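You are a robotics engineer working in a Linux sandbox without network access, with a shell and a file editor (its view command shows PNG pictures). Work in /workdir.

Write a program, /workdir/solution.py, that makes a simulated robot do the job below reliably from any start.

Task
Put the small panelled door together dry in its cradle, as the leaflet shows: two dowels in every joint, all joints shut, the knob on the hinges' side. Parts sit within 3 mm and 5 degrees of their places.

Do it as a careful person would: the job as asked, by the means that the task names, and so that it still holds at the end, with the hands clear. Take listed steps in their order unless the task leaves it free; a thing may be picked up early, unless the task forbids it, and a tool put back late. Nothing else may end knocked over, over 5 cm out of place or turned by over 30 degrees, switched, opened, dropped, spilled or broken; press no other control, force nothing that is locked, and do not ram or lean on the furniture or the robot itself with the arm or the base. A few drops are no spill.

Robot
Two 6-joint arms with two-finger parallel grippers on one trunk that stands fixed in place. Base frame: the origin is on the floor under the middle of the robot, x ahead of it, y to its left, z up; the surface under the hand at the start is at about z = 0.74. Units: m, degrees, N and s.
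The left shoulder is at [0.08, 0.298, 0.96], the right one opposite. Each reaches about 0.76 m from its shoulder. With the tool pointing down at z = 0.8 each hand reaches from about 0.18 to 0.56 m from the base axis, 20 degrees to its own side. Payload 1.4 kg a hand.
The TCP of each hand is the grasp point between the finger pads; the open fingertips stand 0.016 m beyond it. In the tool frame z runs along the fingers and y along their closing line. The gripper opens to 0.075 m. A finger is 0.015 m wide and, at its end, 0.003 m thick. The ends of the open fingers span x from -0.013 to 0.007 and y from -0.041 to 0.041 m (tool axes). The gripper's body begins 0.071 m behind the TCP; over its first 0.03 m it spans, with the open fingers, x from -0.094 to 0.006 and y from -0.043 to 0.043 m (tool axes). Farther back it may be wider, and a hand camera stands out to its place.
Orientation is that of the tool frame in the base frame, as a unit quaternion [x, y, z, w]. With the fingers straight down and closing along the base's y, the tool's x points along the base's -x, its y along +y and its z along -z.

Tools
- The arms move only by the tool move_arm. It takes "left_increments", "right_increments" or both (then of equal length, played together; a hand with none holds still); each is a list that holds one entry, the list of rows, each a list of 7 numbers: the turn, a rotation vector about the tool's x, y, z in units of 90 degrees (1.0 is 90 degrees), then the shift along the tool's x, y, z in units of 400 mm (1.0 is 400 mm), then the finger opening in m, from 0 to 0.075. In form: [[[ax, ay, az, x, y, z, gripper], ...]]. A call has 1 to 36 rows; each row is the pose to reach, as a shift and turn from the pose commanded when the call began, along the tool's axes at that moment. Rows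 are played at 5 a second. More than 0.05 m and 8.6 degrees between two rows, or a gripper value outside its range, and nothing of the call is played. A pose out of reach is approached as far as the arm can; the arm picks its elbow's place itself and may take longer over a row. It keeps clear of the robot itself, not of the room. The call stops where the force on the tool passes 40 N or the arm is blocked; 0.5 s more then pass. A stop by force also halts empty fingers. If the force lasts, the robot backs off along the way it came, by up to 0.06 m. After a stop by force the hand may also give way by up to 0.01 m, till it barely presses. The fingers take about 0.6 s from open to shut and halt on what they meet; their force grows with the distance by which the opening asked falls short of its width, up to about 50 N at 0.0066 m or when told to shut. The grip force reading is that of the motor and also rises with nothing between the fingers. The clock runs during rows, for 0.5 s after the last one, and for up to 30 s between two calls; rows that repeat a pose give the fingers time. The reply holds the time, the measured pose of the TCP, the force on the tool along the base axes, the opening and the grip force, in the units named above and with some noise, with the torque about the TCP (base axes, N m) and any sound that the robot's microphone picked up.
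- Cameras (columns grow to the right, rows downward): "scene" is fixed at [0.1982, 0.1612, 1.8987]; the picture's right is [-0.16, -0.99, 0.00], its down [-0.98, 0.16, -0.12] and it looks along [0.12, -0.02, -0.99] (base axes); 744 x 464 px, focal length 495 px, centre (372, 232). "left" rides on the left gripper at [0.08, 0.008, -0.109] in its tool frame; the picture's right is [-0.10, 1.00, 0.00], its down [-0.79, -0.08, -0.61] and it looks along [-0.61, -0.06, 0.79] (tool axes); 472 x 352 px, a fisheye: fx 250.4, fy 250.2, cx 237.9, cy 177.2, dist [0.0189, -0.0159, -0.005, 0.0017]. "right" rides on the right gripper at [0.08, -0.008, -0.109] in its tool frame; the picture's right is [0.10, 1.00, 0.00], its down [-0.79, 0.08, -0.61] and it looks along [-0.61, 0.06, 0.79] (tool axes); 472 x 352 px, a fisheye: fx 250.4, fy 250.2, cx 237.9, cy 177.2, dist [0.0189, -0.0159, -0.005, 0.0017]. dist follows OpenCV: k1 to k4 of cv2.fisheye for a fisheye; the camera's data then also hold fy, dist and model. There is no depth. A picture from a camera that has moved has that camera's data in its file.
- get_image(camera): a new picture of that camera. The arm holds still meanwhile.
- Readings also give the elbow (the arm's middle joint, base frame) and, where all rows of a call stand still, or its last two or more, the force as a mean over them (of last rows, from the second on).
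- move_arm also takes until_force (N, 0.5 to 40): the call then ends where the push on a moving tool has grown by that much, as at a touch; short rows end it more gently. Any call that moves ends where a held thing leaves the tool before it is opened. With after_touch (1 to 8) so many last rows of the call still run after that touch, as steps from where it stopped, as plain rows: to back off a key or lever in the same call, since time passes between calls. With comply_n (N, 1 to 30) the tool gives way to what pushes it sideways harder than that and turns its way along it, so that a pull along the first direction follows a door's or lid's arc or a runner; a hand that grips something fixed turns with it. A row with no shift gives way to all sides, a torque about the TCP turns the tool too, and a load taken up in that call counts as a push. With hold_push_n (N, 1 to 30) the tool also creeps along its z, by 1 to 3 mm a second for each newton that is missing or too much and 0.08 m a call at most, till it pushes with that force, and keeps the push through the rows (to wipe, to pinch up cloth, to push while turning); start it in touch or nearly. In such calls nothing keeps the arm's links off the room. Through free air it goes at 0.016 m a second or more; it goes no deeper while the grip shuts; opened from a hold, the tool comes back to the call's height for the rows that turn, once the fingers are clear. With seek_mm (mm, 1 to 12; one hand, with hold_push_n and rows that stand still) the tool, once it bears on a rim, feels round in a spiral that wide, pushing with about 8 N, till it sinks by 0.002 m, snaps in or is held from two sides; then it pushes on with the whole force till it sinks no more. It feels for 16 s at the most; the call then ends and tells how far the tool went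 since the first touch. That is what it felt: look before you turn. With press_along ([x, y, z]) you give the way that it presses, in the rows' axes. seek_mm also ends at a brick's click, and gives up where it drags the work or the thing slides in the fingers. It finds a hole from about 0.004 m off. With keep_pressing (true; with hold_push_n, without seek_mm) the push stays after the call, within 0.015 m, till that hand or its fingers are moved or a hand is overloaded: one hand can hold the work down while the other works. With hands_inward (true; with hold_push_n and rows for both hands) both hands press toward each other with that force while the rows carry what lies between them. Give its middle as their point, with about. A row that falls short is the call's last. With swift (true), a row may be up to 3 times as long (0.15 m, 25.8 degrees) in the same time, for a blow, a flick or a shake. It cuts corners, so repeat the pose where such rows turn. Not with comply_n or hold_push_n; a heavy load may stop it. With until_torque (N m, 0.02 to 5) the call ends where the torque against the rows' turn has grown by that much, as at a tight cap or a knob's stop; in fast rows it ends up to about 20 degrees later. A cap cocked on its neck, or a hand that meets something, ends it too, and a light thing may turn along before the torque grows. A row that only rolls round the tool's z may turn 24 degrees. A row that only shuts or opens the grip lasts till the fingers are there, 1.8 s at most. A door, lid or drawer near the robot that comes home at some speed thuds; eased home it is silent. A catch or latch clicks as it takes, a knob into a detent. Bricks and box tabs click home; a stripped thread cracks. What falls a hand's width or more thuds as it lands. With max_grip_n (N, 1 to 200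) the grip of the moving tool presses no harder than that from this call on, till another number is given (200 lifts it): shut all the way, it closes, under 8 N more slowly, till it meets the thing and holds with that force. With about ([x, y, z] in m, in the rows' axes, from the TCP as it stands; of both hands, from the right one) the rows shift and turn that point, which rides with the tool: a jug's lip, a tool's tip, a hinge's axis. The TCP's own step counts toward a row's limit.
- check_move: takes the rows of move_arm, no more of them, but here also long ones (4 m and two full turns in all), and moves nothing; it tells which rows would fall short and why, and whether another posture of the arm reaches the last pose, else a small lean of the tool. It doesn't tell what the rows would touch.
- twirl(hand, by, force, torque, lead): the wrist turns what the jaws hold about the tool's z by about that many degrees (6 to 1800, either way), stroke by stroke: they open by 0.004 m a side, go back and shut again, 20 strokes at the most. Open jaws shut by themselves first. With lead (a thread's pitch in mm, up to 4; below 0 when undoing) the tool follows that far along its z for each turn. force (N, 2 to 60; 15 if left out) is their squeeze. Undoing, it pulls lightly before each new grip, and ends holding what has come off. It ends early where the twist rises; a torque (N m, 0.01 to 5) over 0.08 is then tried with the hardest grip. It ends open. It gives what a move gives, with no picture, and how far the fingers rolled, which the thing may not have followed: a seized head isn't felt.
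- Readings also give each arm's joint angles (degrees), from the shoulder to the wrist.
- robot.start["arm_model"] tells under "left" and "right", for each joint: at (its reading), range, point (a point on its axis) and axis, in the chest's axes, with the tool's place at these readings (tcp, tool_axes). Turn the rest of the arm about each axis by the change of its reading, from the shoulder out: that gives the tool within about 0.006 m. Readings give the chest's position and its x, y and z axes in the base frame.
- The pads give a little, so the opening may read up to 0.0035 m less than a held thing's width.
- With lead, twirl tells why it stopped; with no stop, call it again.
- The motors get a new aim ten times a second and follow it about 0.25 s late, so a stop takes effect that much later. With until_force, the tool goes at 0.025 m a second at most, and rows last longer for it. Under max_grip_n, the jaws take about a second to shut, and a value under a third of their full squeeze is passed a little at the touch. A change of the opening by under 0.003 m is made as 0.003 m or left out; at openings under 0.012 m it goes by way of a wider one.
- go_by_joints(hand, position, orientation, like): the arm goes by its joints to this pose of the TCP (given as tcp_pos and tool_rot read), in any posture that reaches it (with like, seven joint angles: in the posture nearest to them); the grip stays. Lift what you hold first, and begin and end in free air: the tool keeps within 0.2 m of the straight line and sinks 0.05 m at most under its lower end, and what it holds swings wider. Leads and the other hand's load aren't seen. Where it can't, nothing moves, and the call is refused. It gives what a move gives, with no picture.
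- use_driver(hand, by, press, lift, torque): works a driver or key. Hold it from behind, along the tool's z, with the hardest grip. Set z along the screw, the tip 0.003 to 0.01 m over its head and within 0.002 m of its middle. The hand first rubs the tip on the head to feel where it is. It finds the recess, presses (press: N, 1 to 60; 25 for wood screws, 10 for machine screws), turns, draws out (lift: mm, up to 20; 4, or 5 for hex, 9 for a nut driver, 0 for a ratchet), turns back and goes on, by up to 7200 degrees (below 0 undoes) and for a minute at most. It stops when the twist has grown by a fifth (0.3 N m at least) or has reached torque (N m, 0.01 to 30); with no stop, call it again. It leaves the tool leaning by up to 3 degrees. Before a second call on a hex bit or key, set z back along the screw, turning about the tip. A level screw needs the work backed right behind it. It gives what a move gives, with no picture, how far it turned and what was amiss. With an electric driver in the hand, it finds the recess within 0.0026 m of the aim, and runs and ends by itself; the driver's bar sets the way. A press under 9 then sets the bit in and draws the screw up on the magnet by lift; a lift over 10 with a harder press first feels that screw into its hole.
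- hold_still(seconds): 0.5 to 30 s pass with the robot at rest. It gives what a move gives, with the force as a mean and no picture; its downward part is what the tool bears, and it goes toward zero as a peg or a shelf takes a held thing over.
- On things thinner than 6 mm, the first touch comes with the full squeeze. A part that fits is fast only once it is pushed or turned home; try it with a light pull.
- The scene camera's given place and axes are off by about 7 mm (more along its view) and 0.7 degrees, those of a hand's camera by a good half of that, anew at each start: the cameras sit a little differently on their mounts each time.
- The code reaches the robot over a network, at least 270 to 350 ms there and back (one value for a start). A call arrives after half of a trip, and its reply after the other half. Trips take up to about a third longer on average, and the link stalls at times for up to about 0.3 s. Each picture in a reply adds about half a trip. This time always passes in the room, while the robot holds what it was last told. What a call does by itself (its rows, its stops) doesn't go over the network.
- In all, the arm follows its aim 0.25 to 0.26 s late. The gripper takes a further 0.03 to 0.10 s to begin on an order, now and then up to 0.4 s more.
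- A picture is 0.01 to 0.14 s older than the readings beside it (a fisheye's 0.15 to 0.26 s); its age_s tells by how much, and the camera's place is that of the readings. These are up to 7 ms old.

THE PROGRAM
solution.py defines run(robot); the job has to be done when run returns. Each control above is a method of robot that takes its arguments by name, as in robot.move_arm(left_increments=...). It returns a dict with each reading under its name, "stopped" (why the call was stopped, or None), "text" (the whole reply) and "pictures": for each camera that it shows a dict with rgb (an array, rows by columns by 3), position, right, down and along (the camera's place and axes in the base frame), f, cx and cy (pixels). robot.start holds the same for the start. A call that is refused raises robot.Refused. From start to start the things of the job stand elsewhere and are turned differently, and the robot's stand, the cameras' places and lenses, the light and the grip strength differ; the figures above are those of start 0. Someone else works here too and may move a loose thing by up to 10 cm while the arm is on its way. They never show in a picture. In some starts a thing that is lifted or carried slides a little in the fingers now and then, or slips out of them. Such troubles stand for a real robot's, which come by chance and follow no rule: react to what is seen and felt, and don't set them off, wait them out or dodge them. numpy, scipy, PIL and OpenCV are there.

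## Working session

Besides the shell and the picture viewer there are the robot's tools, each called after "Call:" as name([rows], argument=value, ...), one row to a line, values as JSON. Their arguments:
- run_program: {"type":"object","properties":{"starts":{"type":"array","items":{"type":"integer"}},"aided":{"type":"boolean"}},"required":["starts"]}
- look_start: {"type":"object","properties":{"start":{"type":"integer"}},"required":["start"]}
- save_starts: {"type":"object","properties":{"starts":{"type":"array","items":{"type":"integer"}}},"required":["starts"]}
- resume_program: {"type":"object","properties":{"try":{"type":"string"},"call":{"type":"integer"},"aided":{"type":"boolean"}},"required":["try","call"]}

Start 0 reads:
time: 0.0
left_tcp_pos: [0.284, 0.2762, 0.9714]
left_tool_rot: [-0.001, 1.0, 0.003, 0.002]
left_wrist_force: [0.1, 0.3, -0.2]
left_torque: [0.02, 0.03, 0.02]
left_opening: 0.075
left_grasp_force: 0.1
left_joint angles: [5.3, -0.8, 0.0, 107.3, 73.3, 90.5, 5.4]
left_elbow: [0.076, 0.2981, 1.224]
right_tcp_pos: [0.3137, -0.3566, 0.9683]
right_tool_rot: [0.001, 1.0, -0.004, -0.003]
right_wrist_force: [-0.7, 0.6, -0.9]
right_torque: [0.0, -0.01, 0.0]
right_opening: 0.075
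right_grasp_force: 0.0
right_joint angles: [-10.5, 7.1, 0.0, 99.7, 73.5, 90.5, -10.4]
right_elbow: [0.112, -0.31, 1.2221]
chest position: [0.0, 0.0, 0.9601]
chest axes: [[1.0, -0.0002, 0.0], [0.0002, 1.0, 0.0], [0.0, 0.0, 1.0]]
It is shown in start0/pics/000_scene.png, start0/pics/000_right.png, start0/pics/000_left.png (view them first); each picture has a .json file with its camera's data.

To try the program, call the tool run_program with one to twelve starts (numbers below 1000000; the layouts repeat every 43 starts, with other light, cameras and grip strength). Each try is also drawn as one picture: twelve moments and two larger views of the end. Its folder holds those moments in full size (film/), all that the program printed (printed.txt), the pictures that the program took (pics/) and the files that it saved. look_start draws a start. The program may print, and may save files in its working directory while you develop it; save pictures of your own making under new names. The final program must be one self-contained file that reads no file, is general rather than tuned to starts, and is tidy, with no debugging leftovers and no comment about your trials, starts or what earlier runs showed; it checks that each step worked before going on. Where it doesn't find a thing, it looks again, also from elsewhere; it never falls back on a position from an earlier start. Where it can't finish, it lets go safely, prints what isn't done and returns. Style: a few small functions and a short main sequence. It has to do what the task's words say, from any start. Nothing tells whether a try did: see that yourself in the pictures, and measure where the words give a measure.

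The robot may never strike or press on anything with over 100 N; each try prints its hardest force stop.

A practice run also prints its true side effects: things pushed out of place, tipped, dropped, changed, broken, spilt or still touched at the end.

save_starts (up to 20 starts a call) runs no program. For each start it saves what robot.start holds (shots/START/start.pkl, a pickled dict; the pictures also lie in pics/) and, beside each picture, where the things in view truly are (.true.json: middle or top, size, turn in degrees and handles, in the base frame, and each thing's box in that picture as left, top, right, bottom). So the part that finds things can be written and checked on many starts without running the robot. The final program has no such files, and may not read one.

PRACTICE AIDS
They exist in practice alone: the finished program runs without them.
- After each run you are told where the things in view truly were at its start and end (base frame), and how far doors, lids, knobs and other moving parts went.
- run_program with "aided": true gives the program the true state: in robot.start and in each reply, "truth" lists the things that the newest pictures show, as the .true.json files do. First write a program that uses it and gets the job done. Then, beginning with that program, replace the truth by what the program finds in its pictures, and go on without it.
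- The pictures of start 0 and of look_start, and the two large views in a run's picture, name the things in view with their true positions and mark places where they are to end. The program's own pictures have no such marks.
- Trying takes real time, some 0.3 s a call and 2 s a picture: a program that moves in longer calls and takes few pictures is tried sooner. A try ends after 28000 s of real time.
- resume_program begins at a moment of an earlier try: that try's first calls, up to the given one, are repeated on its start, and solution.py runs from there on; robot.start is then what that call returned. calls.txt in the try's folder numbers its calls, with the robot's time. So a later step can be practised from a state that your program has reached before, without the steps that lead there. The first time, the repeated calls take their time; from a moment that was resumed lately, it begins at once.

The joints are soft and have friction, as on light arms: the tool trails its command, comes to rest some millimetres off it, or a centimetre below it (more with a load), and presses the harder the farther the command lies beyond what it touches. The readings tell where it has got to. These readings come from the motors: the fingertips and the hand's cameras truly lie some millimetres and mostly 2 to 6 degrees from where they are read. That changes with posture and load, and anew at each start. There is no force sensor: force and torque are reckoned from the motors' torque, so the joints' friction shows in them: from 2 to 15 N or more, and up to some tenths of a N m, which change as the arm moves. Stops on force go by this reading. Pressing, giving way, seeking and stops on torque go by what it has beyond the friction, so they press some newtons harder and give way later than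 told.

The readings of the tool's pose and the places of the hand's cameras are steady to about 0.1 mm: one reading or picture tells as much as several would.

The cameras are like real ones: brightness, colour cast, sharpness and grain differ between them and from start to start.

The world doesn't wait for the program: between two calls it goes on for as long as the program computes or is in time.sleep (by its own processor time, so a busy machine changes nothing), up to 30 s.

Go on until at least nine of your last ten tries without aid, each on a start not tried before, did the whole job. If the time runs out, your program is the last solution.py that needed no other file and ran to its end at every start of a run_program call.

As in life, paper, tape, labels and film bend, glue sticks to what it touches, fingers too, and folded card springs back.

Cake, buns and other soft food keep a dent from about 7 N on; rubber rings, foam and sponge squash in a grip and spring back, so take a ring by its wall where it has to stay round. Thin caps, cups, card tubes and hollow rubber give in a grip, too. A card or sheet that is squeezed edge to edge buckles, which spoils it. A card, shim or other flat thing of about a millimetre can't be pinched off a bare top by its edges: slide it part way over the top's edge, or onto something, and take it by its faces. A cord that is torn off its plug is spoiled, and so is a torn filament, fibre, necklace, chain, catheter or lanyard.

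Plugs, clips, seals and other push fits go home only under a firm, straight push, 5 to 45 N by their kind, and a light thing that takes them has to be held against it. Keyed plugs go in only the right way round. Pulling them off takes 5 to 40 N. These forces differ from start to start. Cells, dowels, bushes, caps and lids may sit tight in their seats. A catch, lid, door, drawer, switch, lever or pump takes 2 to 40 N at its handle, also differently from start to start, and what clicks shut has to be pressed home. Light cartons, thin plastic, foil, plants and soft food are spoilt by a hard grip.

```bash
cd /workdir; ls -laR . | head -50; cat start0/pics/*.json
```

```text
.:
total 16
drwxr-xr-x  4 agent agent 4096 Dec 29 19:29 .
drwxr-xr-x 22 root  root  4096 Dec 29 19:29 ..
drwxr-xr-x  2 agent agent 4096 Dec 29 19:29 pics
drwxr-xr-x  3 agent agent 4096 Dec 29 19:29 start0

./pics:
total 8
drwxr-xr-x 2 agent agent 4096 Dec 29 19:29 .
drwxr-xr-x 4 agent agent 4096 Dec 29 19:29 ..

./start0:
total 12
drwxr-xr-x 3 agent agent 4096 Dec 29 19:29 .
drwxr-xr-x 4 agent agent 4096 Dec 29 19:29 ..
drwxr-xr-x 2 agent agent 4096 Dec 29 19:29 pics

./start0/pics:
total 1108
drwxr-xr-x 2 agent agent   4096 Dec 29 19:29 .
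drwxr-xr-x 3 agent agent   4096 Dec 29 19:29 ..
-rw-r--r-- 1 agent agent    275 Jan  1  1970 000_left.json
-rw-r--r-- 1 agent agent 257785 Jan  1  1970 000_left.png
-rw-r--r-- 1 agent agent    274 Jan  1  1970 000_right.json
-rw-r--r-- 1 agent agent 280151 Jan  1  1970 000_right.png
-rw-r--r-- 1 agent agent    196 Jan  1  1970 000_scene.json
-rw-r--r-- 1 agent agent 570336 Jan  1  1970 000_scene.png
{"position": [0.2038, 0.2836, 1.0804], "right": [0.0946, 0.9955, 0.0078], "down": [0.7854, -0.0794, 0.6139], "along": [0.6118, -0.0519, -0.7893], "f": 250.4, "cx": 237.9, "cy": 177.2, "fy": 250.2, "dist": [0.0189, -0.0159, -0.005, 0.0017], "model": "fisheye", "age_s": 0.152}{"position": [0.2338, -0.3635, 1.079], "right": [-0.0983, 0.9951, -0.0067], "down": [0.7916, 0.0823, 0.6054], "along": [0.603, 0.0542, -0.7959], "f": 250.4, "cx": 237.9, "cy": 177.2, "fy": 250.2, "dist": [0.0189, -0.0159, -0.005, 0.0017], "model": "fisheye", "age_s": 0.222}{"position": [0.1982, 0.1612, 1.8987], "right": [-0.1606, -0.987, 0.0], "down": [-0.9795, 0.1594, -0.123], "along": [0.1214, -0.0198, -0.9924], "f": 495.1, "cx": 372.0, "cy": 232.0, "age_s": 0.07}
```

View /workdir/start0/pics/000_scene.png

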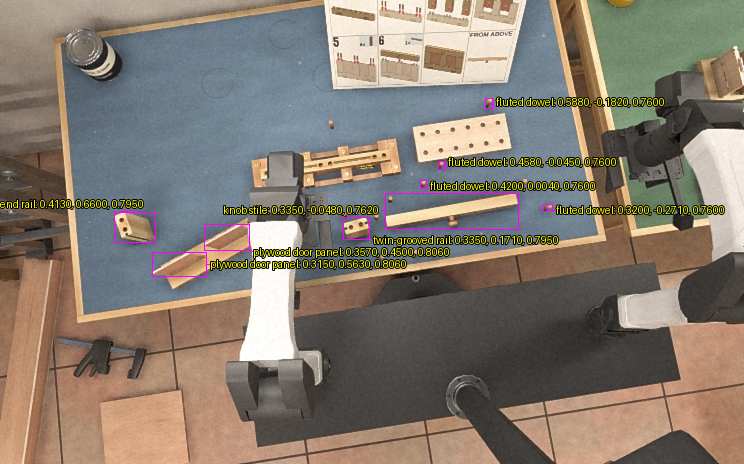

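View /workdir/start0/pics/000_right.png

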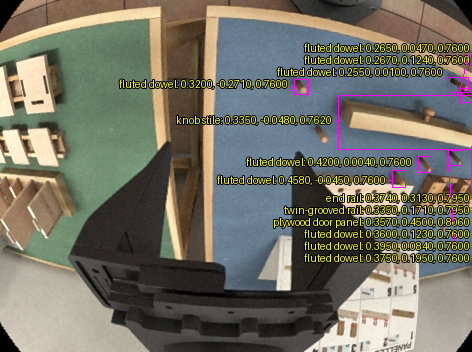

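View /workdir/start0/pics/000_left.png

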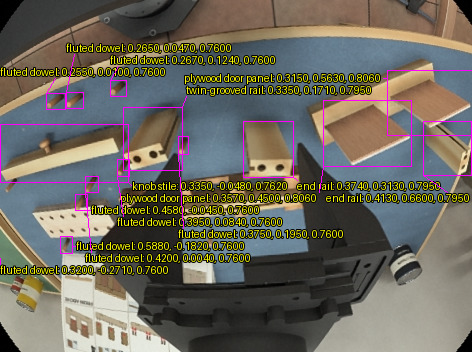

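Call:
save_starts(starts=[0,1,2,3,4,5,6,7,8,9,10,11,12,13,14,15,16,17,18,19])

```text
shots/0: start.pkl, pics/000_scene.true.json, pics/000_right.true.json, pics/000_left.true.json
shots/1: start.pkl, pics/000_scene.true.json, pics/000_right.true.json, pics/000_left.true.json
shots/2: start.pkl, pics/000_scene.true.json, pics/000_right.true.json, pics/000_left.true.json
shots/3: start.pkl, pics/000_scene.true.json, pics/000_right.true.json, pics/000_left.true.json
shots/4: start.pkl, pics/000_scene.true.json, pics/000_right.true.json, pics/000_left.true.json
shots/5: start.pkl, pics/000_scene.true.json, pics/000_right.true.json, pics/000_left.true.json
shots/6: start.pkl, pics/000_scene.true.json, pics/000_right.true.json, pics/000_left.true.json
shots/7: start.pkl, pics/000_scene.true.json, pics/000_right.true.json, pics/000_left.true.json
shots/8: start.pkl, pics/000_scene.true.json, pics/000_right.true.json, pics/000_left.true.json
shots/9: start.pkl, pics/000_scene.true.json, pics/000_right.true.json, pics/000_left.true.json
shots/10: start.pkl, pics/000_scene.true.json, pics/000_right.true.json, pics/000_left.true.json
shots/11: start.pkl, pics/000_scene.true.json, pics/000_right.true.json, pics/000_left.true.json
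shots/12: start.pkl, pics/000_scene.true.json, pics/000_right.true.json, pics/000_left.true.json
shots/13: start.pkl, pics/000_scene.true.json, pics/000_right.true.json, pics/000_left.true.json
shots/14: start.pkl, pics/000_scene.true.json, pics/000_right.true.json, pics/000_left.true.json
shots/15: start.pkl, pics/000_scene.true.json, pics/000_right.true.json, pics/000_left.true.json
shots/16: start.pkl, pics/000_scene.true.json, pics/000_right.true.json, pics/000_left.true.json
shots/17: start.pkl, pics/000_scene.true.json, pics/000_right.true.json, pics/000_left.true.json
shots/18: start.pkl, pics/000_scene.true.json, pics/000_right.true.json, pics/000_left.true.json
shots/19: start.pkl, pics/000_scene.true.json, pics/000_right.true.json, pics/000_left.true.json
```

Call:
look_start(start=1)

```text
time: 0.0
left_tcp_pos: [0.2645, 0.4621, 0.9701]
left_tool_rot: [-0.001, 1.0, 0.009, -0.002]
left_wrist_force: [0.1, 0.9, -0.6]
left_torque: [0.0, 0.03, 0.01]
left_opening: 0.075
left_grasp_force: 0.0
left_joint angles: [-32.6, 5.1, 0.0, 101.6, 73.0, 90.9, -32.5]
left_elbow: [0.0972, 0.323, 1.223]
right_tcp_pos: [0.2602, -0.4683, 0.993]
right_tool_rot: [0.002, 1.0, -0.009, -0.001]
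right_wrist_force: [0.6, 0.5, 0.6]
right_torque: [-0.01, 0.02, 0.03]
right_opening: 0.075
right_grasp_force: 0.1
right_joint angles: [-34.1, 4.9, 0.0, 96.6, 78.0, 90.9, -33.9]
right_elbow: [0.0952, -0.3239, 1.223]
chest position: [-0.0, -0.0001, 0.9599]
chest axes: [[1.0, -0.0002, 0.0], [0.0002, 1.0, 0.0], [0.0, 0.0, 1.0]]
pictures: runs/002_start1/pics/000_scene.png, runs/002_start1/pics/000_right.png, runs/002_start1/pics/000_left.png
```

```bash
cd /workdir; ls shots/0 shots/0/pics; cat shots/0/pics/000_scene.true.json; echo; cat shots/0/pics/000_left.true.json; echo; python3 -c "
import pickle
d=pickle.load(open('shots/0/start.pkl','rb'))
for k,v in d.items():
    if k=='pictures':
        for c,p in v.items(): print(c,{a:(b if a!='rgb' else b.shape) for a,b in p.items()})
    else: print(k,':',v)
"; nproc; free -g; python3 -V; pip list 2>/dev/null
```

```text
shots/0:
pics
start.pkl

shots/0/pics:
000_left.json
000_left.png
000_left.true.json
000_right.json
000_right.png
000_right.true.json
000_scene.json
000_scene.png
000_scene.true.json
{"time_s": 0.0, "things": [{"name": "knob stile", "centre": [0.335, -0.048, 0.762], "size": [0.3, 0.046, 0.045], "yaw": -89.0, "tilt": 0, "foot_top_z": [0.74, 0.785], "box": [385, 193, 518, 229]}, {"name": "end rail", "centre": [0.374, 0.313, 0.795], "size": [0.05, 0.024, 0.11], "yaw": -98.0, "tilt": 0, "foot_top_z": [0.74, 0.85]}, {"name": "twin-grooved rail", "centre": [0.335, 0.171, 0.795], "size": [0.05, 0.024, 0.11], "yaw": 97.0, "tilt": 0, "foot_top_z": [0.74, 0.85], "box": [343, 217, 369, 239]}, {"name": "end rail", "centre": [0.413, 0.66, 0.795], "size": [0.05, 0.024, 0.11], "yaw": -166.0, "tilt": 0, "foot_top_z": [0.74, 0.85], "box": [114, 212, 155, 242]}, {"name": "plywood door panel", "centre": [0.315, 0.563, 0.806], "size":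 [0.086, 0.005, 0.12], "yaw": -69.0, "tilt": 0, "foot_top_z": [0.746, 0.866], "box": [152, 252, 206, 276]}, {"name": "plywood door panel", "centre": [0.357, 0.45, 0.806], "size": [0.086, 0.005, 0.12], "yaw": -69.0, "tilt": 0, "foot_top_z": [0.746, 0.866], "box": [204, 224, 249, 250]}, {"name": "fluted dowel", "centre": [0.255, 0.01, 0.76], "size": [0.01, 0.01, 0.04], "yaw": 90.0, "tilt": 0, "foot_top_z": [0.74, 0.78]}, {"name": "fluted dowel", "centre": [0.267, 0.124, 0.76], "size": [0.01, 0.01, 0.04], "yaw": 43.0, "tilt": 0, "foot_top_z": [0.74, 0.78]}, {"name": "fluted dowel", "centre": [0.36, 0.123, 0.76], "size": [0.01, 0.01, 0.04], "yaw": -177.0, "tilt": 0, "foot_top_z": [0.74, 0.78]}, {"name": "fluted dowel", "centre": [0.588, -0.182, 0.76], "size": [0.01, 0.01, 0.04], "yaw": 179.0, "tilt": 0, "foot_top_z": [0.74, 0.78], "box": [485, 98, 492, 108]}, {"name": "fluted dowel", "centre": [0.458, -0.045, 0.76], "size": [0.01, 0.01, 0.04], "yaw": 120.0, "tilt": 0, "foot_top_z": [0.74, 0.78], "box": [438, 161, 444, 169]}, {"name": "fluted dowel", "centre": [0.395, 0.084, 0.76], "size": [0.01, 0.01, 0.04], "yaw": -167.0, "tilt": 0, "foot_top_z": [0.74, 0.78]}, {"name": "fluted dowel", "centre": [0.375, 0.195, 0.76], "size": [0.01, 0.01, 0.04], "yaw": -150.0, "tilt": 0, "foot_top_z": [0.74, 0.78]}, {"name": "fluted dowel", "centre": [0.265, 0.047, 0.76], "size": [0.01, 0.01, 0.04], "yaw": 160.0, "tilt": 0, "foot_top_z": [0.74, 0.78]}, {"name": "fluted dowel", "centre": [0.42, 0.004, 0.76], "size": [0.01, 0.01, 0.04], "yaw": 122.0, "tilt": 0, "foot_top_z": [0.74, 0.78], "box": [420, 180, 426, 188]}, {"name": "fluted dowel", "centre": [0.32, -0.271, 0.76], "size": [0.01, 0.01, 0.04], "yaw": -129.0, "tilt": 0, "foot_top_z": [0.74, 0.78], "box": [543, 204, 552, 211]}]}
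{"time_s": 0.0, "things": [{"name": "knob stile", "centre": [0.335, -0.048, 0.762], "size": [0.3, 0.046, 0.045], "yaw": -89.0, "tilt": 0, "foot_top_z": [0.74, 0.785], "box": [0, 124, 128, 182]}, {"name": "end rail", "centre": [0.374, 0.313, 0.795], "size": [0.05, 0.024, 0.11], "yaw": -98.0, "tilt": 0, "foot_top_z": [0.74, 0.85], "box": [243, 121, 293, 177]}, {"name": "twin-grooved rail", "centre": [0.335, 0.171, 0.795], "size": [0.05, 0.024, 0.11], "yaw": 97.0, "tilt": 0, "foot_top_z": [0.74, 0.85], "box": [123, 107, 182, 170]}, {"name": "end rail", "centre": [0.413, 0.66, 0.795], "size": [0.05, 0.024, 0.11], "yaw": -166.0, "tilt": 0, "foot_top_z": [0.74, 0.85], "box": [423, 121, 471, 175]}, {"name": "plywood door panel", "centre": [0.315, 0.563, 0.806], "size": [0.086, 0.005, 0.12], "yaw": -69.0, "tilt": 0, "foot_top_z": [0.746, 0.866], "box": [387, 70, 474, 135]}, {"name": "plywood door panel", "centre": [0.357, 0.45, 0.806], "size": [0.086, 0.005, 0.12], "yaw": -69.0, "tilt": 0, "foot_top_z": [0.746, 0.866], "box": [323, 100, 411, 166]}, {"name": "fluted dowel", "centre": [0.255, 0.01, 0.76], "size": [0.01, 0.01, 0.04], "yaw": 90.0, "tilt": 0, "foot_top_z": [0.74, 0.78], "box": [46, 93, 65, 109]}, {"name": "fluted dowel", "centre": [0.267, 0.124, 0.76], "size": [0.01, 0.01, 0.04], "yaw": 43.0, "tilt": 0, "foot_top_z": [0.74, 0.78], "box": [110, 80, 126, 96]}, {"name": "fluted dowel", "centre": [0.36, 0.123, 0.76], "size": [0.01, 0.01, 0.04], "yaw": -177.0, "tilt": 0, "foot_top_z": [0.74, 0.78]}, {"name": "fluted dowel", "centre": [0.588, -0.182, 0.76], "size": [0.01, 0.01, 0.04], "yaw": 179.0, "tilt": 0, "foot_top_z": [0.74, 0.78], "box": [60, 236, 72, 253]}, {"name": "fluted dowel", "centre": [0.458, -0.045, 0.76], "size": [0.01, 0.01, 0.04], "yaw": 120.0, "tilt": 0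, "foot_top_z": [0.74, 0.78], "box": [75, 194, 87, 210]}, {"name": "fluted dowel", "centre": [0.395, 0.084, 0.76], "size": [0.01, 0.01, 0.04], "yaw": -167.0, "tilt": 0, "foot_top_z": [0.74, 0.78], "box": [117, 159, 129, 176]}, {"name": "fluted dowel", "centre": [0.375, 0.195, 0.76], "size": [0.01, 0.01, 0.04], "yaw": -150.0, "tilt": 0, "foot_top_z": [0.74, 0.78], "box": [178, 136, 188, 154]}, {"name": "fluted dowel", "centre": [0.265, 0.047, 0.76], "size": [0.01, 0.01, 0.04], "yaw": 160.0, "tilt": 0, "foot_top_z": [0.74, 0.78], "box": [66, 92, 83, 108]}, {"name": "fluted dowel", "centre": [0.42, 0.004, 0.76], "size": [0.01, 0.01, 0.04], "yaw": 122.0, "tilt": 0, "foot_top_z": [0.74, 0.78], "box": [85, 176, 98, 192]}, {"name": "fluted dowel", "centre": [0.32, -0.271, 0.76], "size": [0.01, 0.01, 0.04], "yaw": -129.0, "tilt": 0, "foot_top_z": [0.74, 0.78], "box": [-19, 157, -7, 171]}]}
stopped : None
text : time: 0.0
left_tcp_pos: [0.284, 0.2762, 0.9714]
left_tool_rot: [-0.001, 1.0, 0.003, 0.002]
left_wrist_force: [0.1, 0.3, -0.2]
left_torque: [0.02, 0.03, 0.02]
left_opening: 0.075
left_grasp_force: 0.1
left_joint angles: [5.3, -0.8, 0.0, 107.3, 73.3, 90.5, 5.4]
left_elbow: [0.076, 0.2981, 1.224]
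right_tcp_pos: [0.3137, -0.3566, 0.9683]
right_tool_rot: [0.001, 1.0, -0.004, -0.003]
right_wrist_force: [-0.7, 0.6, -0.9]
right_torque: [0.0, -0.01, 0.0]
right_opening: 0.075
right_grasp_force: 0.0
right_joint angles: [-10.5, 7.1, 0.0, 99.7, 73.5, 90.5, -10.4]
right_elbow: [0.112, -0.31, 1.2221]
chest position: [0.0, 0.0, 0.9601]
chest axes: [[1.0, -0.0002, 0.0], [0.0002, 1.0, 0.0], [0.0, 0.0, 1.0]]
time : 0.0
left_tcp_pos : [0.284, 0.2762, 0.9714]
left_tool_rot : [-0.001, 1.0, 0.003, 0.002]
left_wrist_force : [0.1, 0.3, -0.2]
left_torque : [0.02, 0.03, 0.02]
left_opening : 0.075
left_grasp_force : 0.1
left_joint angles : [5.3, -0.8, 0.0, 107.3, 73.3, 90.5, 5.4]
left_elbow : [0.076, 0.2981, 1.224]
right_tcp_pos : [0.3137, -0.3566, 0.9683]
right_tool_rot : [0.001, 1.0, -0.004, -0.003]
right_wrist_force : [-0.7, 0.6, -0.9]
right_torque : [0.0, -0.01, 0.0]
right_opening : 0.075
right_grasp_force : 0.0
right_joint angles : [-10.5, 7.1, 0.0, 99.7, 73.5, 90.5, -10.4]
right_elbow : [0.112, -0.31, 1.2221]
chest position : [0.0, 0.0, 0.9601]
chest axes : [[1.0, -0.0002, 0.0], [0.0002, 1.0, 0.0], [0.0, 0.0, 1.0]]
scene {'position': array([0.1982, 0.1612, 1.8987]), 'right': array([-0.1606, -0.987 ,  0.    ]), 'down': array([-0.9795,  0.1594, -0.123 ]), 'along': array([ 0.1214, -0.0198, -0.9924]), 'f': 495.1, 'cx': 372.0, 'cy': 232.0, 'age_s': 0.07, 'rgb': (464, 744, 3)}
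right {'position': array([ 0.2338, -0.3635,  1.079 ]), 'right': array([-0.0983,  0.9951, -0.0067]), 'down': array([0.7916, 0.0823, 0.6054]), 'along': array([ 0.603 ,  0.0542, -0.7959]), 'f': 250.4, 'cx': 237.9, 'cy': 177.2, 'fy': 250.2, 'dist': array([ 0.0189, -0.0159, -0.005 ,  0.0017]), 'model': 'fisheye', 'age_s': 0.222, 'rgb': (352, 472, 3)}
left {'position': array([0.2038, 0.2836, 1.0804]), 'right': array([0.0946, 0.9955, 0.0078]), 'down': array([ 0.7854, -0.0794,  0.6139]), 'along': array([ 0.6118, -0.0519, -0.7893]), 'f': 250.4, 'cx': 237.9, 'cy': 177.2, 'fy': 250.2, 'dist': array([ 0.0189, -0.0159, -0.005 ,  0.0017]), 'model': 'fisheye', 'age_s': 0.152, 'rgb': (352, 472, 3)}
arm_model : {'left': {'at': [5.32, -0.78, 0.0, 107.27, 73.32, 90.47, 5.4], 'range': [[-148.0, 173.0], [-88.0, 118.0], [0.0, 0.0], [2.0, 175.0], [-88.0, 88.0], [2.0, 178.0], [-118.0, 118.0]], 'point': [[0.06, 0.3, -0.0409], [0.0799, 0.2981, 0.0], [0.0799, 0.2981, 0.0], [0.0763, 0.2985, 0.264], [0.3272, 0.2751, 0.252], [0.3668, 0.2714, 0.1781], [0.3276, 0.2754, 0.1427]], 'axis': [[0.0, 0.0, -1.0], [0.0927, 0.9957, 0.0], [0.0, 0.0, 0.0], [0.0927, 0.9957, 0.0], [0.0927, 0.9957, 0.0], [0.9957, -0.0927, 0.0032], [-0.0039, -0.0078, 1.0]], 'slides': [False, False, False, False, False, False, False], 'tcp': [0.2841, 0.2763, 0.0115], 'tool_axes': [[-1.0, -0.0014, -0.004], [-0.0014, 1.0, 0.0078], [0.0039, 0.0078, -1.0]]}, 'right': {'at': [-10.48, 7.13, 0.0, 99.7, 73.47, 90.48, -10.42], 'range': [[-148.0, 173.0], [-88.0, 118.0], [0.0, 0.0], [2.0, 175.0], [-88.0, 88.0], [2.0, 178.0], [-118.0, 118.0]], 'point': [[0.06, -0.3, -0.0409], [0.0797, -0.3036, 0.0], [0.0797, -0.3036, 0.0], [0.1119, -0.3096, 0.262], [0.3596, -0.3554, 0.2484], [0.398, -0.3625, 0.1742], [0.359, -0.3556, 0.1391]], 'axis': [[0.0, 0.0,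 1.0], [0.1819, 0.9833, 0.0], [0.0, 0.0, 0.0], [0.1819, 0.9833, 0.0], [0.1819, 0.9833, 0.0], [-0.9833, 0.1819, 0.0053], [-0.0068, -0.0073, -1.0]], 'slides': [False, False, False, False, False, False, False], 'tcp': [0.3141, -0.3565, 0.0084], 'tool_axes': [[-1.0, 0.001, 0.0068], [0.0009, 1.0, -0.0073], [-0.0068, -0.0073, -1.0]]}}
2
               total        used        free      shared  buff/cache   available
Mem:               3           0           3           0           0           3
Swap:              0           0           0
Python 3.13.15
```

View /workdir/runs/002_start1/pics/000_scene.png

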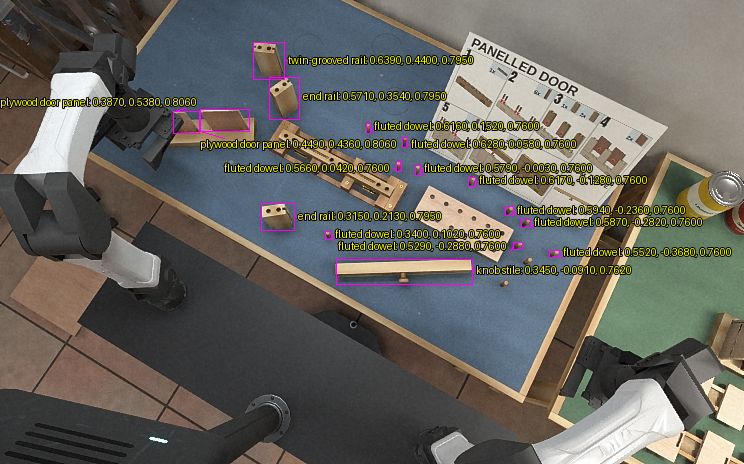

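```bash
cd /workdir; mkdir -p v; cat > crop.py <<'EOF'
import sys, cv2
# crop.py in out x0 y0 x1 y1 scale
a=sys.argv
im=cv2.imread(a[1]); x0,y0,x1,y1=map(int,a[3:7]); s=float(a[7])
cv2.imwrite(a[2], cv2.resize(im[y0:y1,x0:x1],None,fx=s,fy=s,interpolation=cv2.INTER_CUBIC))
EOF
python3 - <<'EOF'
import cv2, numpy as np
ims=[cv2.imread(f'shots/{i}/pics/000_scene.png') for i in range(12)]
for k in range(2):
    g=np.vstack([np.hstack(ims[k*6+r*2:k*6+r*2+2]) for r in range(3)])
    cv2.imwrite(f'v/g{k}.png',g)
EOF
python3 crop.py shots/1/pics/000_scene.png v/a.png 400 20 680 230 5; python3 -c "
import cv2,scipy,numpy,PIL;print(cv2.__version__,scipy.__version__,numpy.__version__,PIL.__version__)"; python3 -c "import torch"; python3 -c "import mujoco"; python3 -c "import matplotlib"; which gcc g++ cc clang
```

```text
4.12.0 1.16.1 2.3.5 12.3.0Traceback (most recent call last):
  File "<string>", line 1, in <module>
    import torch
ModuleNotFoundError: No module named 'torch'
Traceback (most recent call last):
  File "<string>", line 1, in <module>
    import matplotlib
ModuleNotFoundError: No module named 'matplotlib'
which: no gcc in (/usr/local/sbin:/usr/local/bin:/usr/sbin:/usr/bin:/sbin:/bin)
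which: no g++ in (/usr/local/sbin:/usr/local/bin:/usr/sbin:/usr/bin:/sbin:/bin)
which: no cc in (/usr/local/sbin:/usr/local/bin:/usr/sbin:/usr/bin:/sbin:/bin)
which: no clang in (/usr/local/sbin:/usr/local/bin:/usr/sbin:/usr/bin:/sbin:/bin)
```

View /workdir/v/g0.png

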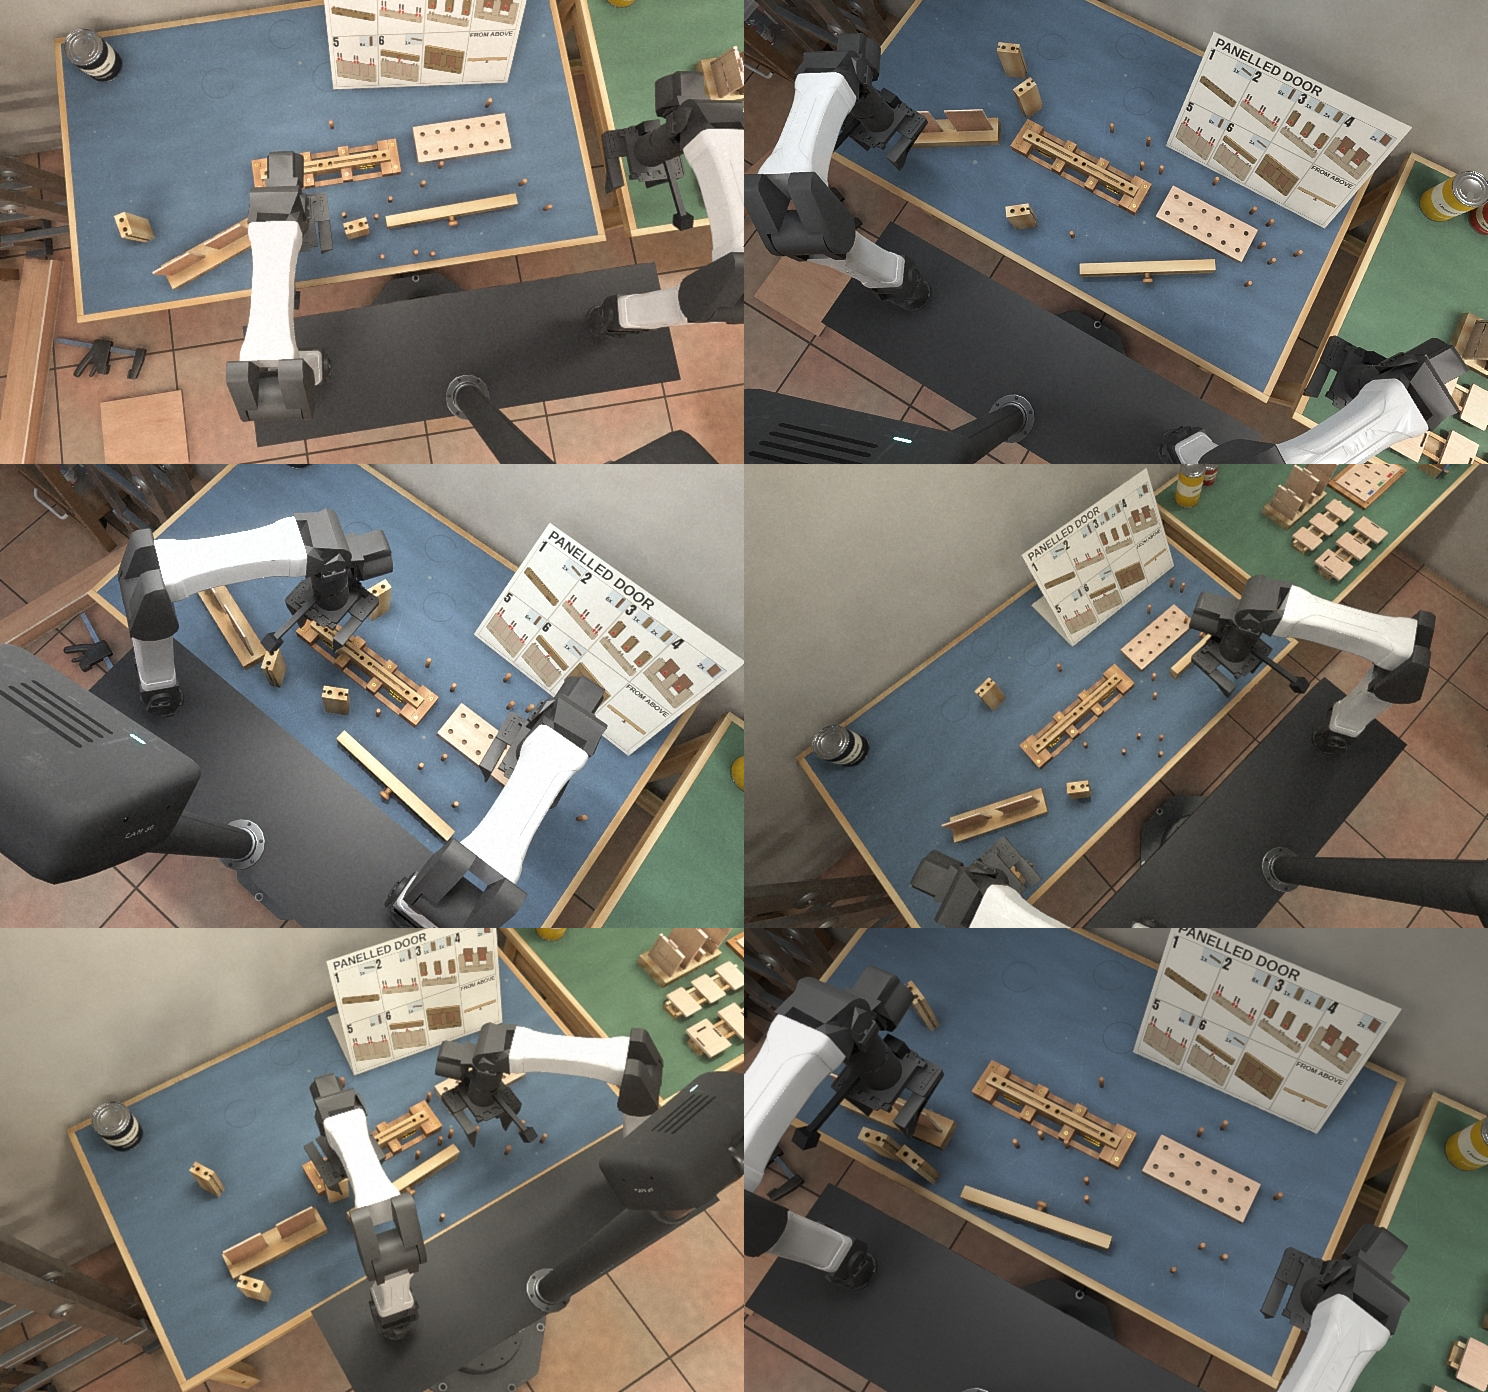

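View /workdir/v/a.png

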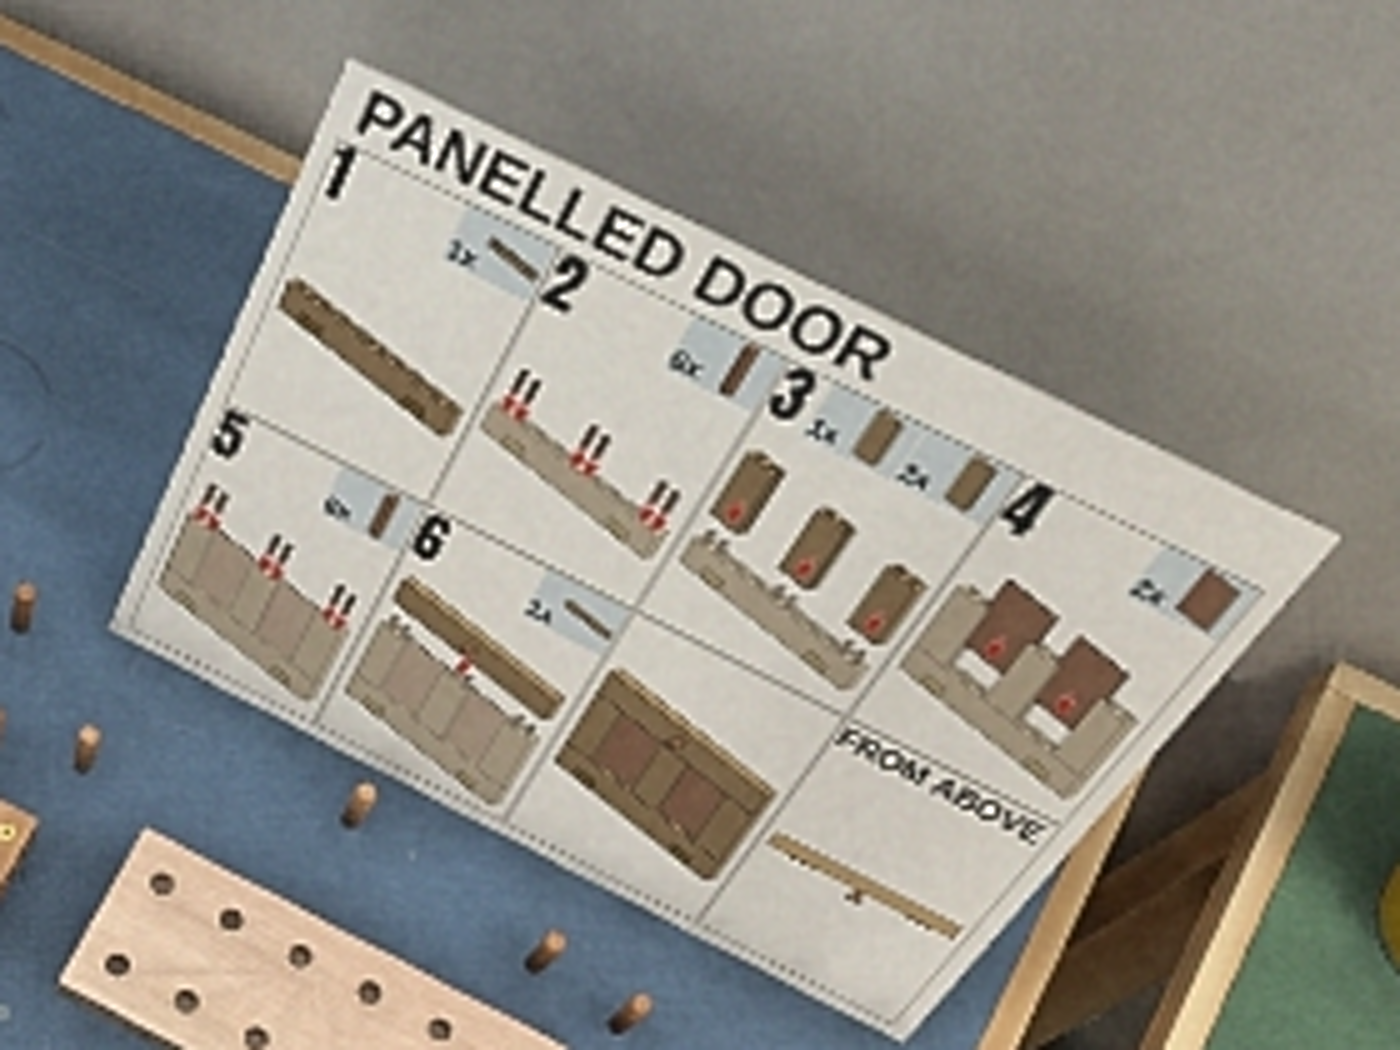

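Call:
save_starts(starts=[20,21,22,23,24,25,26,27,28,29,30,31,32,33,34,35,36,37,38,39])

```text
shots/20: start.pkl, pics/000_scene.true.json, pics/000_right.true.json, pics/000_left.true.json
shots/21: start.pkl, pics/000_scene.true.json, pics/000_right.true.json, pics/000_left.true.json
shots/22: start.pkl, pics/000_scene.true.json, pics/000_right.true.json, pics/000_left.true.json
shots/23: start.pkl, pics/000_scene.true.json, pics/000_right.true.json, pics/000_left.true.json
shots/24: start.pkl, pics/000_scene.true.json, pics/000_right.true.json, pics/000_left.true.json
shots/25: start.pkl, pics/000_scene.true.json, pics/000_right.true.json, pics/000_left.true.json
shots/26: start.pkl, pics/000_scene.true.json, pics/000_right.true.json, pics/000_left.true.json
shots/27: start.pkl, pics/000_scene.true.json, pics/000_right.true.json, pics/000_left.true.json
shots/28: start.pkl, pics/000_scene.true.json, pics/000_right.true.json, pics/000_left.true.json
shots/29: start.pkl, pics/000_scene.true.json, pics/000_right.true.json, pics/000_left.true.json
shots/30: start.pkl, pics/000_scene.true.json, pics/000_right.true.json, pics/000_left.true.json
shots/31: start.pkl, pics/000_scene.true.json, pics/000_right.true.json, pics/000_left.true.json
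shots/32: start.pkl, pics/000_scene.true.json, pics/000_right.true.json, pics/000_left.true.json
shots/33: start.pkl, pics/000_scene.true.json, pics/000_right.true.json, pics/000_left.true.json
shots/34: start.pkl, pics/000_scene.true.json, pics/000_right.true.json, pics/000_left.true.json
shots/35: start.pkl, pics/000_scene.true.json, pics/000_right.true.json, pics/000_left.true.json
shots/36: start.pkl, pics/000_scene.true.json, pics/000_right.true.json, pics/000_left.true.json
shots/37: start.pkl, pics/000_scene.true.json, pics/000_right.true.json, pics/000_left.true.json
shots/38: start.pkl, pics/000_scene.true.json, pics/000_right.true.json, pics/000_left.true.json
shots/39: start.pkl, pics/000_scene.true.json, pics/000_right.true.json, pics/000_left.true.json
```

Call:
save_starts(starts=[40,41,42,43,44,86])

```text
shots/40: start.pkl, pics/000_scene.true.json, pics/000_right.true.json, pics/000_left.true.json
shots/41: start.pkl, pics/000_scene.true.json, pics/000_right.true.json, pics/000_left.true.json
shots/42: start.pkl, pics/000_scene.true.json, pics/000_right.true.json, pics/000_left.true.json
shots/43: start.pkl, pics/000_scene.true.json, pics/000_right.true.json, pics/000_left.true.json
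shots/44: start.pkl, pics/000_scene.true.json, pics/000_right.true.json, pics/000_left.true.json
shots/86: start.pkl, pics/000_scene.true.json, pics/000_right.true.json, pics/000_left.true.json
```

```bash
cd /workdir; python3 - <<'EOF'
import json,pickle,glob
for s in list(range(45))+[86]:
    th={}
    for c in ('scene','left','right'):
        for t in json.load(open(f'shots/{s}/pics/000_{c}.true.json'))['things']:
            th[(t['name'],tuple(t['centre']))]=t
    d=pickle.load(open(f'shots/{s}/start.pkl','rb'))
    names={}
    for (n,c),t in th.items(): names.setdefault(n,[]).append(t)
    out=f'{s:2d} '
    for n,l in names.items():
        if 'dowel' in n:
            xs=[t['centre'][0] for t in l]; ys=[t['centre'][1] for t in l]
            out+=f" D{len(l)} x{min(xs):.2f}..{max(xs):.2f} y{min(ys):.2f}..{max(ys):.2f} z{l[0]['foot_top_z']}"+(' TILT' if any(t['tilt'] for t in l) else '')
        else:
            out+=' '+n[:4]+':'+' '.join(f"({t['centre'][0]:.2f},{t['centre'][1]:.2f},{t['yaw']:.0f})" for t in l)
    print(out)
    sizes={(t['name'],tuple(t['size'])) for t in th.values()}
    if s==0: S0=sizes
    elif sizes-S0: print('   sizes',sizes-S0)
EOF
```

```text
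 0  knob:(0.34,-0.05,-89) end :(0.37,0.31,-98) (0.41,0.66,-166) twin:(0.34,0.17,97) plyw:(0.32,0.56,-69) (0.36,0.45,-69) D10 x0.26..0.59 y-0.27..0.20 z[0.74, 0.78]
 1  knob:(0.34,-0.09,-59) end :(0.57,0.35,-21) (0.32,0.21,-52) twin:(0.64,0.44,112) plyw:(0.39,0.54,-59) (0.45,0.44,-59) D10 x0.34..0.63 y-0.37..0.15 z[0.74, 0.78]
 2  knob:(0.22,-0.14,-93) end :(0.26,0.21,-155) (0.52,0.14,163) twin:(0.28,0.06,121) plyw:(0.30,0.43,-108) (0.27,0.31,-108) D10 x0.28..0.57 y-0.48..0.18 z[0.74, 0.78] TILT
 3  knob:(0.46,-0.35,90) end :(0.39,0.20,-126) (0.34,0.43,-70) twin:(0.73,0.21,97) plyw:(0.51,0.44,-115) (0.46,0.33,-115) D10 x0.35..0.68 y-0.43..0.11 z[0.74, 0.78]
 4  knob:(0.31,0.11,-86) end :(0.39,0.25,-101) (0.28,0.51,44) twin:(0.55,0.49,-149) plyw:(0.36,0.49,-92) (0.35,0.37,-92) D10 x0.21..0.63 y-0.39..0.10 z[0.74, 0.78]
 5  knob:(0.30,0.09,99) end :(0.27,0.34,-100) (0.27,0.42,-81) twin:(0.56,0.52,-115) plyw:(0.34,0.51,-85) (0.35,0.39,-85) D10 x0.33..0.64 y-0.30..0.20 z[0.74, 0.78]
 6  knob:(0.23,-0.07,-83) end :(0.60,0.28,-29) (0.29,0.40,77) twin:(0.25,0.52,-178) plyw:(0.39,0.54,-79) (0.41,0.42,-79) D10 x0.35..0.57 y-0.36..0.14 z[0.74, 0.78]
 7  knob:(0.33,-0.17,-91) end :(0.64,0.35,65) (0.64,0.12,70) twin:(0.38,0.11,15) plyw:(0.41,0.44,-56) (0.48,0.34,-56) D10 x0.29..0.63 y-0.43..0.06 z[0.74, 0.78]
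 8  knob:(0.25,0.04,-99) end :(0.52,0.27,69) (0.60,0.48,48) twin:(0.57,0.12,-6) plyw:(0.28,0.50,-101) (0.25,0.38,-101) D10 x0.33..0.55 y-0.34..0.18 z[0.74, 0.78]
 9  knob:(0.40,0.11,-89) end :(0.75,0.28,147) (0.64,0.66,-99) twin:(0.57,0.46,-175) plyw:(0.44,0.50,-87) (0.44,0.38,-87) D10 x0.34..0.67 y-0.30..0.11 z[0.74, 0.78]
10  knob:(0.26,0.06,-93) end :(0.55,0.30,-116) (0.62,0.41,118) twin:(0.49,0.44,57) plyw:(0.40,0.59,-91) (0.40,0.47,-91) D10 x0.27..0.67 y-0.24..0.19 z[0.74, 0.78]
11  knob:(0.27,-0.03,92) end :(0.64,0.06,121) (0.60,0.31,48) twin:(0.53,0.31,180) plyw:(0.34,0.40,-64) (0.40,0.29,-64) D10 x0.37..0.64 y-0.44..0.02 z[0.74, 0.78]
12  knob:(0.36,0.10,92) end :(0.43,0.48,-124) (0.62,0.57,179) twin:(0.46,0.65,180) plyw:(0.33,0.45,-120) (0.27,0.35,-120) D10 x0.29..0.60 y-0.31..0.21 z[0.74, 0.78]
13  knob:(0.35,-0.04,-81) end :(0.29,0.28,-18) (0.55,0.36,118) twin:(0.57,0.47,131) plyw:(0.39,0.38,-93) (0.39,0.26,-93) D9 x0.26..0.65 y-0.41..0.02 z[0.74, 0.78] hing:(0.49,0.07,-90)
   sizes {('hinge stile', (0.3, 0.024, 0.045))}
14  knob:(0.33,-0.25,87) end :(0.61,0.43,-2) (0.52,0.47,-53) twin:(0.51,0.28,-154) plyw:(0.35,0.34,-91) (0.35,0.22,-91) D10 x0.34..0.66 y-0.40..0.10 z[0.74, 0.78]
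15  knob:(0.29,-0.17,-80) end :(0.61,0.43,-169) (0.53,0.63,-107) twin:(0.54,0.54,-49) plyw:(0.35,0.44,-116) (0.30,0.33,-116) D10 x0.21..0.57 y-0.41..0.14 z[0.74, 0.78]
16  knob:(0.33,0.00,-89) end :(0.53,0.42,-176) (0.51,0.56,-135) twin:(0.41,0.21,102) plyw:(0.41,0.50,-112) (0.36,0.38,-112) D10 x0.32..0.62 y-0.29..0.15 z[0.74, 0.78] TILT
17  knob:(0.25,-0.09,-83) end :(0.25,0.42,49) (0.60,0.12,-166) twin:(0.48,0.09,93) plyw:(0.34,0.45,-93) (0.34,0.33,-93) D10 x0.18..0.55 y-0.43..0.03 z[0.74, 0.78]
18  knob:(0.28,-0.12,-87) end :(0.33,0.19,-150) (0.34,0.52,24) twin:(0.55,0.54,-101) plyw:(0.38,0.42,-90) (0.38,0.30,-90) D10 x0.34..0.68 y-0.43..0.09 z[0.74, 0.78] TILT
19  knob:(0.20,-0.23,-81) end :(0.23,0.23,-160) (0.57,0.30,-49) twin:(0.57,0.04,-53) plyw:(0.34,0.43,-57) (0.41,0.33,-57) D10 x0.28..0.53 y-0.46..0.04 z[0.74, 0.78]
20  knob:(0.18,-0.03,-89) end :(0.50,0.58,73) (0.42,0.40,-77) twin:(0.26,0.12,141) plyw:(0.26,0.47,-97) (0.24,0.35,-97) D10 x0.20..0.49 y-0.30..0.03 z[0.74, 0.78]
21  knob:(0.19,-0.20,-91) end :(0.48,0.37,-21) (0.49,0.19,-31) twin:(0.31,0.08,74) plyw:(0.28,0.43,-74) (0.31,0.31,-74) D10 x0.24..0.55 y-0.35..0.14 z[0.74, 0.78] TILT
22  knob:(0.33,-0.07,-93) end :(0.54,0.62,87) (0.44,0.48,101) twin:(0.62,0.20,-166) plyw:(0.29,0.47,-84) (0.30,0.35,-84) D10 x0.27..0.67 y-0.31..0.19 z[0.74, 0.78]
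23  knob:(0.32,-0.14,-102) end :(0.42,0.16,-51) (0.53,0.50,-170) twin:(0.48,0.39,2) plyw:(0.31,0.43,-91) (0.31,0.31,-91) D10 x0.41..0.68 y-0.32..0.19 z[0.74, 0.78] TILT
24  knob:(0.30,-0.09,-83) end :(0.29,0.12,133) (0.42,0.48,34) twin:(0.62,0.47,19) plyw:(0.28,0.40,-95) (0.27,0.28,-95) D10 x0.34..0.55 y-0.41..0.01 z[0.74, 0.78]
25  knob:(0.28,-0.17,-85) end :(0.60,0.12,-17) (0.64,0.46,170) twin:(0.55,0.27,71) plyw:(0.46,0.48,-119) (0.40,0.38,-119) D10 x0.26..0.62 y-0.44..0.12 z[0.74, 0.78]
26  knob:(0.38,-0.12,-87) end :(0.43,0.22,139) (0.39,0.35,-163) twin:(0.37,0.14,0) plyw:(0.49,0.54,-99) (0.47,0.42,-99) D10 x0.31..0.70 y-0.35..0.06 z[0.74, 0.78]
27  knob:(0.37,0.00,-90) end :(0.64,0.24,148) (0.62,0.38,9) twin:(0.36,0.60,127) plyw:(0.31,0.44,-82) (0.33,0.33,-82) D10 x0.33..0.64 y-0.18..0.22 z[0.74, 0.78]
28  knob:(0.32,-0.01,-98) end :(0.38,0.59,-134) (0.66,0.59,90) twin:(0.58,0.51,-141) plyw:(0.36,0.49,-107) (0.33,0.37,-107) D10 x0.40..0.66 y-0.37..0.16 z[0.746, 0.786]
29  knob:(0.24,-0.24,-92) end :(0.38,0.06,-59) (0.58,0.16,-40) twin:(0.28,0.10,144) plyw:(0.34,0.40,-95) (0.33,0.28,-95) D10 x0.23..0.60 y-0.48..0.11 z[0.74, 0.78]
30  knob:(0.24,-0.10,82) end :(0.42,0.44,-171) (0.47,0.54,-68) twin:(0.24,0.17,-66) plyw:(0.28,0.46,-122) (0.22,0.36,-122) D10 x0.31..0.52 y-0.30..0.21 z[0.74, 0.78]
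31  knob:(0.25,-0.11,-84) end :(0.22,0.33,-78) (0.53,0.47,-79) twin:(0.29,0.18,-106) plyw:(0.35,0.41,-104) (0.33,0.30,-104) D10 x0.25..0.57 y-0.35..0.20 z[0.739, 0.751] TILT
32  knob:(0.39,-0.22,-93) end :(0.38,0.36,-42) (0.60,0.37,-161) twin:(0.66,0.02,-53) plyw:(0.37,0.21,-102) (0.34,0.09,-102) D10 x0.31..0.67 y-0.58..-0.04 z[0.74, 0.78] TILT
33  knob:(0.26,-0.13,-101) end :(0.55,0.21,-14) (0.59,0.26,8) twin:(0.35,0.10,-127) plyw:(0.31,0.46,-55) (0.38,0.36,-55) D10 x0.30..0.58 y-0.44..0.10 z[0.74, 0.78]
34  knob:(0.18,-0.08,-90) end :(0.54,0.26,10) (0.25,0.25,82) twin:(0.36,0.60,-52) plyw:(0.33,0.48,-86) (0.34,0.36,-86) D10 x0.23..0.49 y-0.37..0.19 z[0.74, 0.78]
35  knob:(0.21,-0.19,-85) end :(0.28,0.13,132) (0.53,0.20,-75) twin:(0.46,0.51,48) plyw:(0.22,0.40,-68) (0.26,0.28,-68) D10 x0.21..0.49 y-0.37..0.05 z[0.74, 0.78]
36  knob:(0.41,-0.21,-88) end :(0.64,0.46,44) (0.69,0.17,85) twin:(0.49,0.41,-7) plyw:(0.36,0.41,-90) (0.36,0.29,-90) D10 x0.36..0.69 y-0.29..0.15 z[0.74, 0.78]
37  knob:(0.26,-0.24,89) end :(0.52,0.26,-100) (0.40,0.51,28) twin:(0.56,0.15,24) plyw:(0.30,0.49,-111) (0.26,0.38,-111) D10 x0.18..0.55 y-0.22..0.16 z[0.74, 0.78]
38  knob:(0.37,-0.05,-94) end :(0.52,0.49,-50) (0.69,0.45,-11) twin:(0.65,0.31,127) plyw:(0.43,0.47,-107) (0.40,0.35,-107) D10 x0.31..0.72 y-0.38..0.09 z[0.74, 0.78]
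39  knob:(0.33,-0.05,86) end :(0.65,0.27,-152) (0.55,0.40,98) twin:(0.26,-0.01,42) plyw:(0.26,0.41,-92) (0.25,0.29,-92) D10 x0.22..0.59 y-0.44..0.17 z[0.74, 0.78]
40  knob:(0.34,-0.26,-96) end :(0.52,0.19,32) (0.62,-0.04,178) twin:(0.44,0.26,77) plyw:(0.35,0.34,-107) (0.32,0.23,-107) D10 x0.28..0.63 y-0.54..-0.03 z[0.74, 0.78]
41  knob:(0.21,-0.22,-83) end :(0.32,0.09,142) (0.19,0.23,-78) twin:(0.18,0.12,-111) plyw:(0.33,0.42,-89) (0.33,0.30,-89) D10 x0.18..0.53 y-0.45..-0.02 z[0.74, 0.78]
42  knob:(0.24,-0.09,-87) end :(0.23,0.37,-15) (0.50,0.41,77) twin:(0.58,0.22,-126) plyw:(0.27,0.27,-89) (0.27,0.15,-89) D10 x0.26..0.54 y-0.43..-0.01 z[0.746, 0.786] TILT
43  knob:(0.34,-0.05,-89) end :(0.37,0.31,-98) (0.41,0.66,-166) twin:(0.34,0.17,97) plyw:(0.32,0.56,-69) (0.36,0.45,-69) D10 x0.26..0.59 y-0.27..0.20 z[0.74, 0.78]
44  knob:(0.34,-0.09,-59) end :(0.57,0.35,-21) (0.32,0.21,-52) twin:(0.64,0.44,112) plyw:(0.39,0.54,-59) (0.45,0.44,-59) D10 x0.34..0.63 y-0.37..0.15 z[0.74, 0.78]
86  knob:(0.34,-0.05,-89) end :(0.37,0.31,-98) (0.41,0.66,-166) twin:(0.34,0.17,97) plyw:(0.32,0.56,-69) (0.36,0.45,-69) D10 x0.26..0.59 y-0.27..0.20 z[0.74, 0.78]
```

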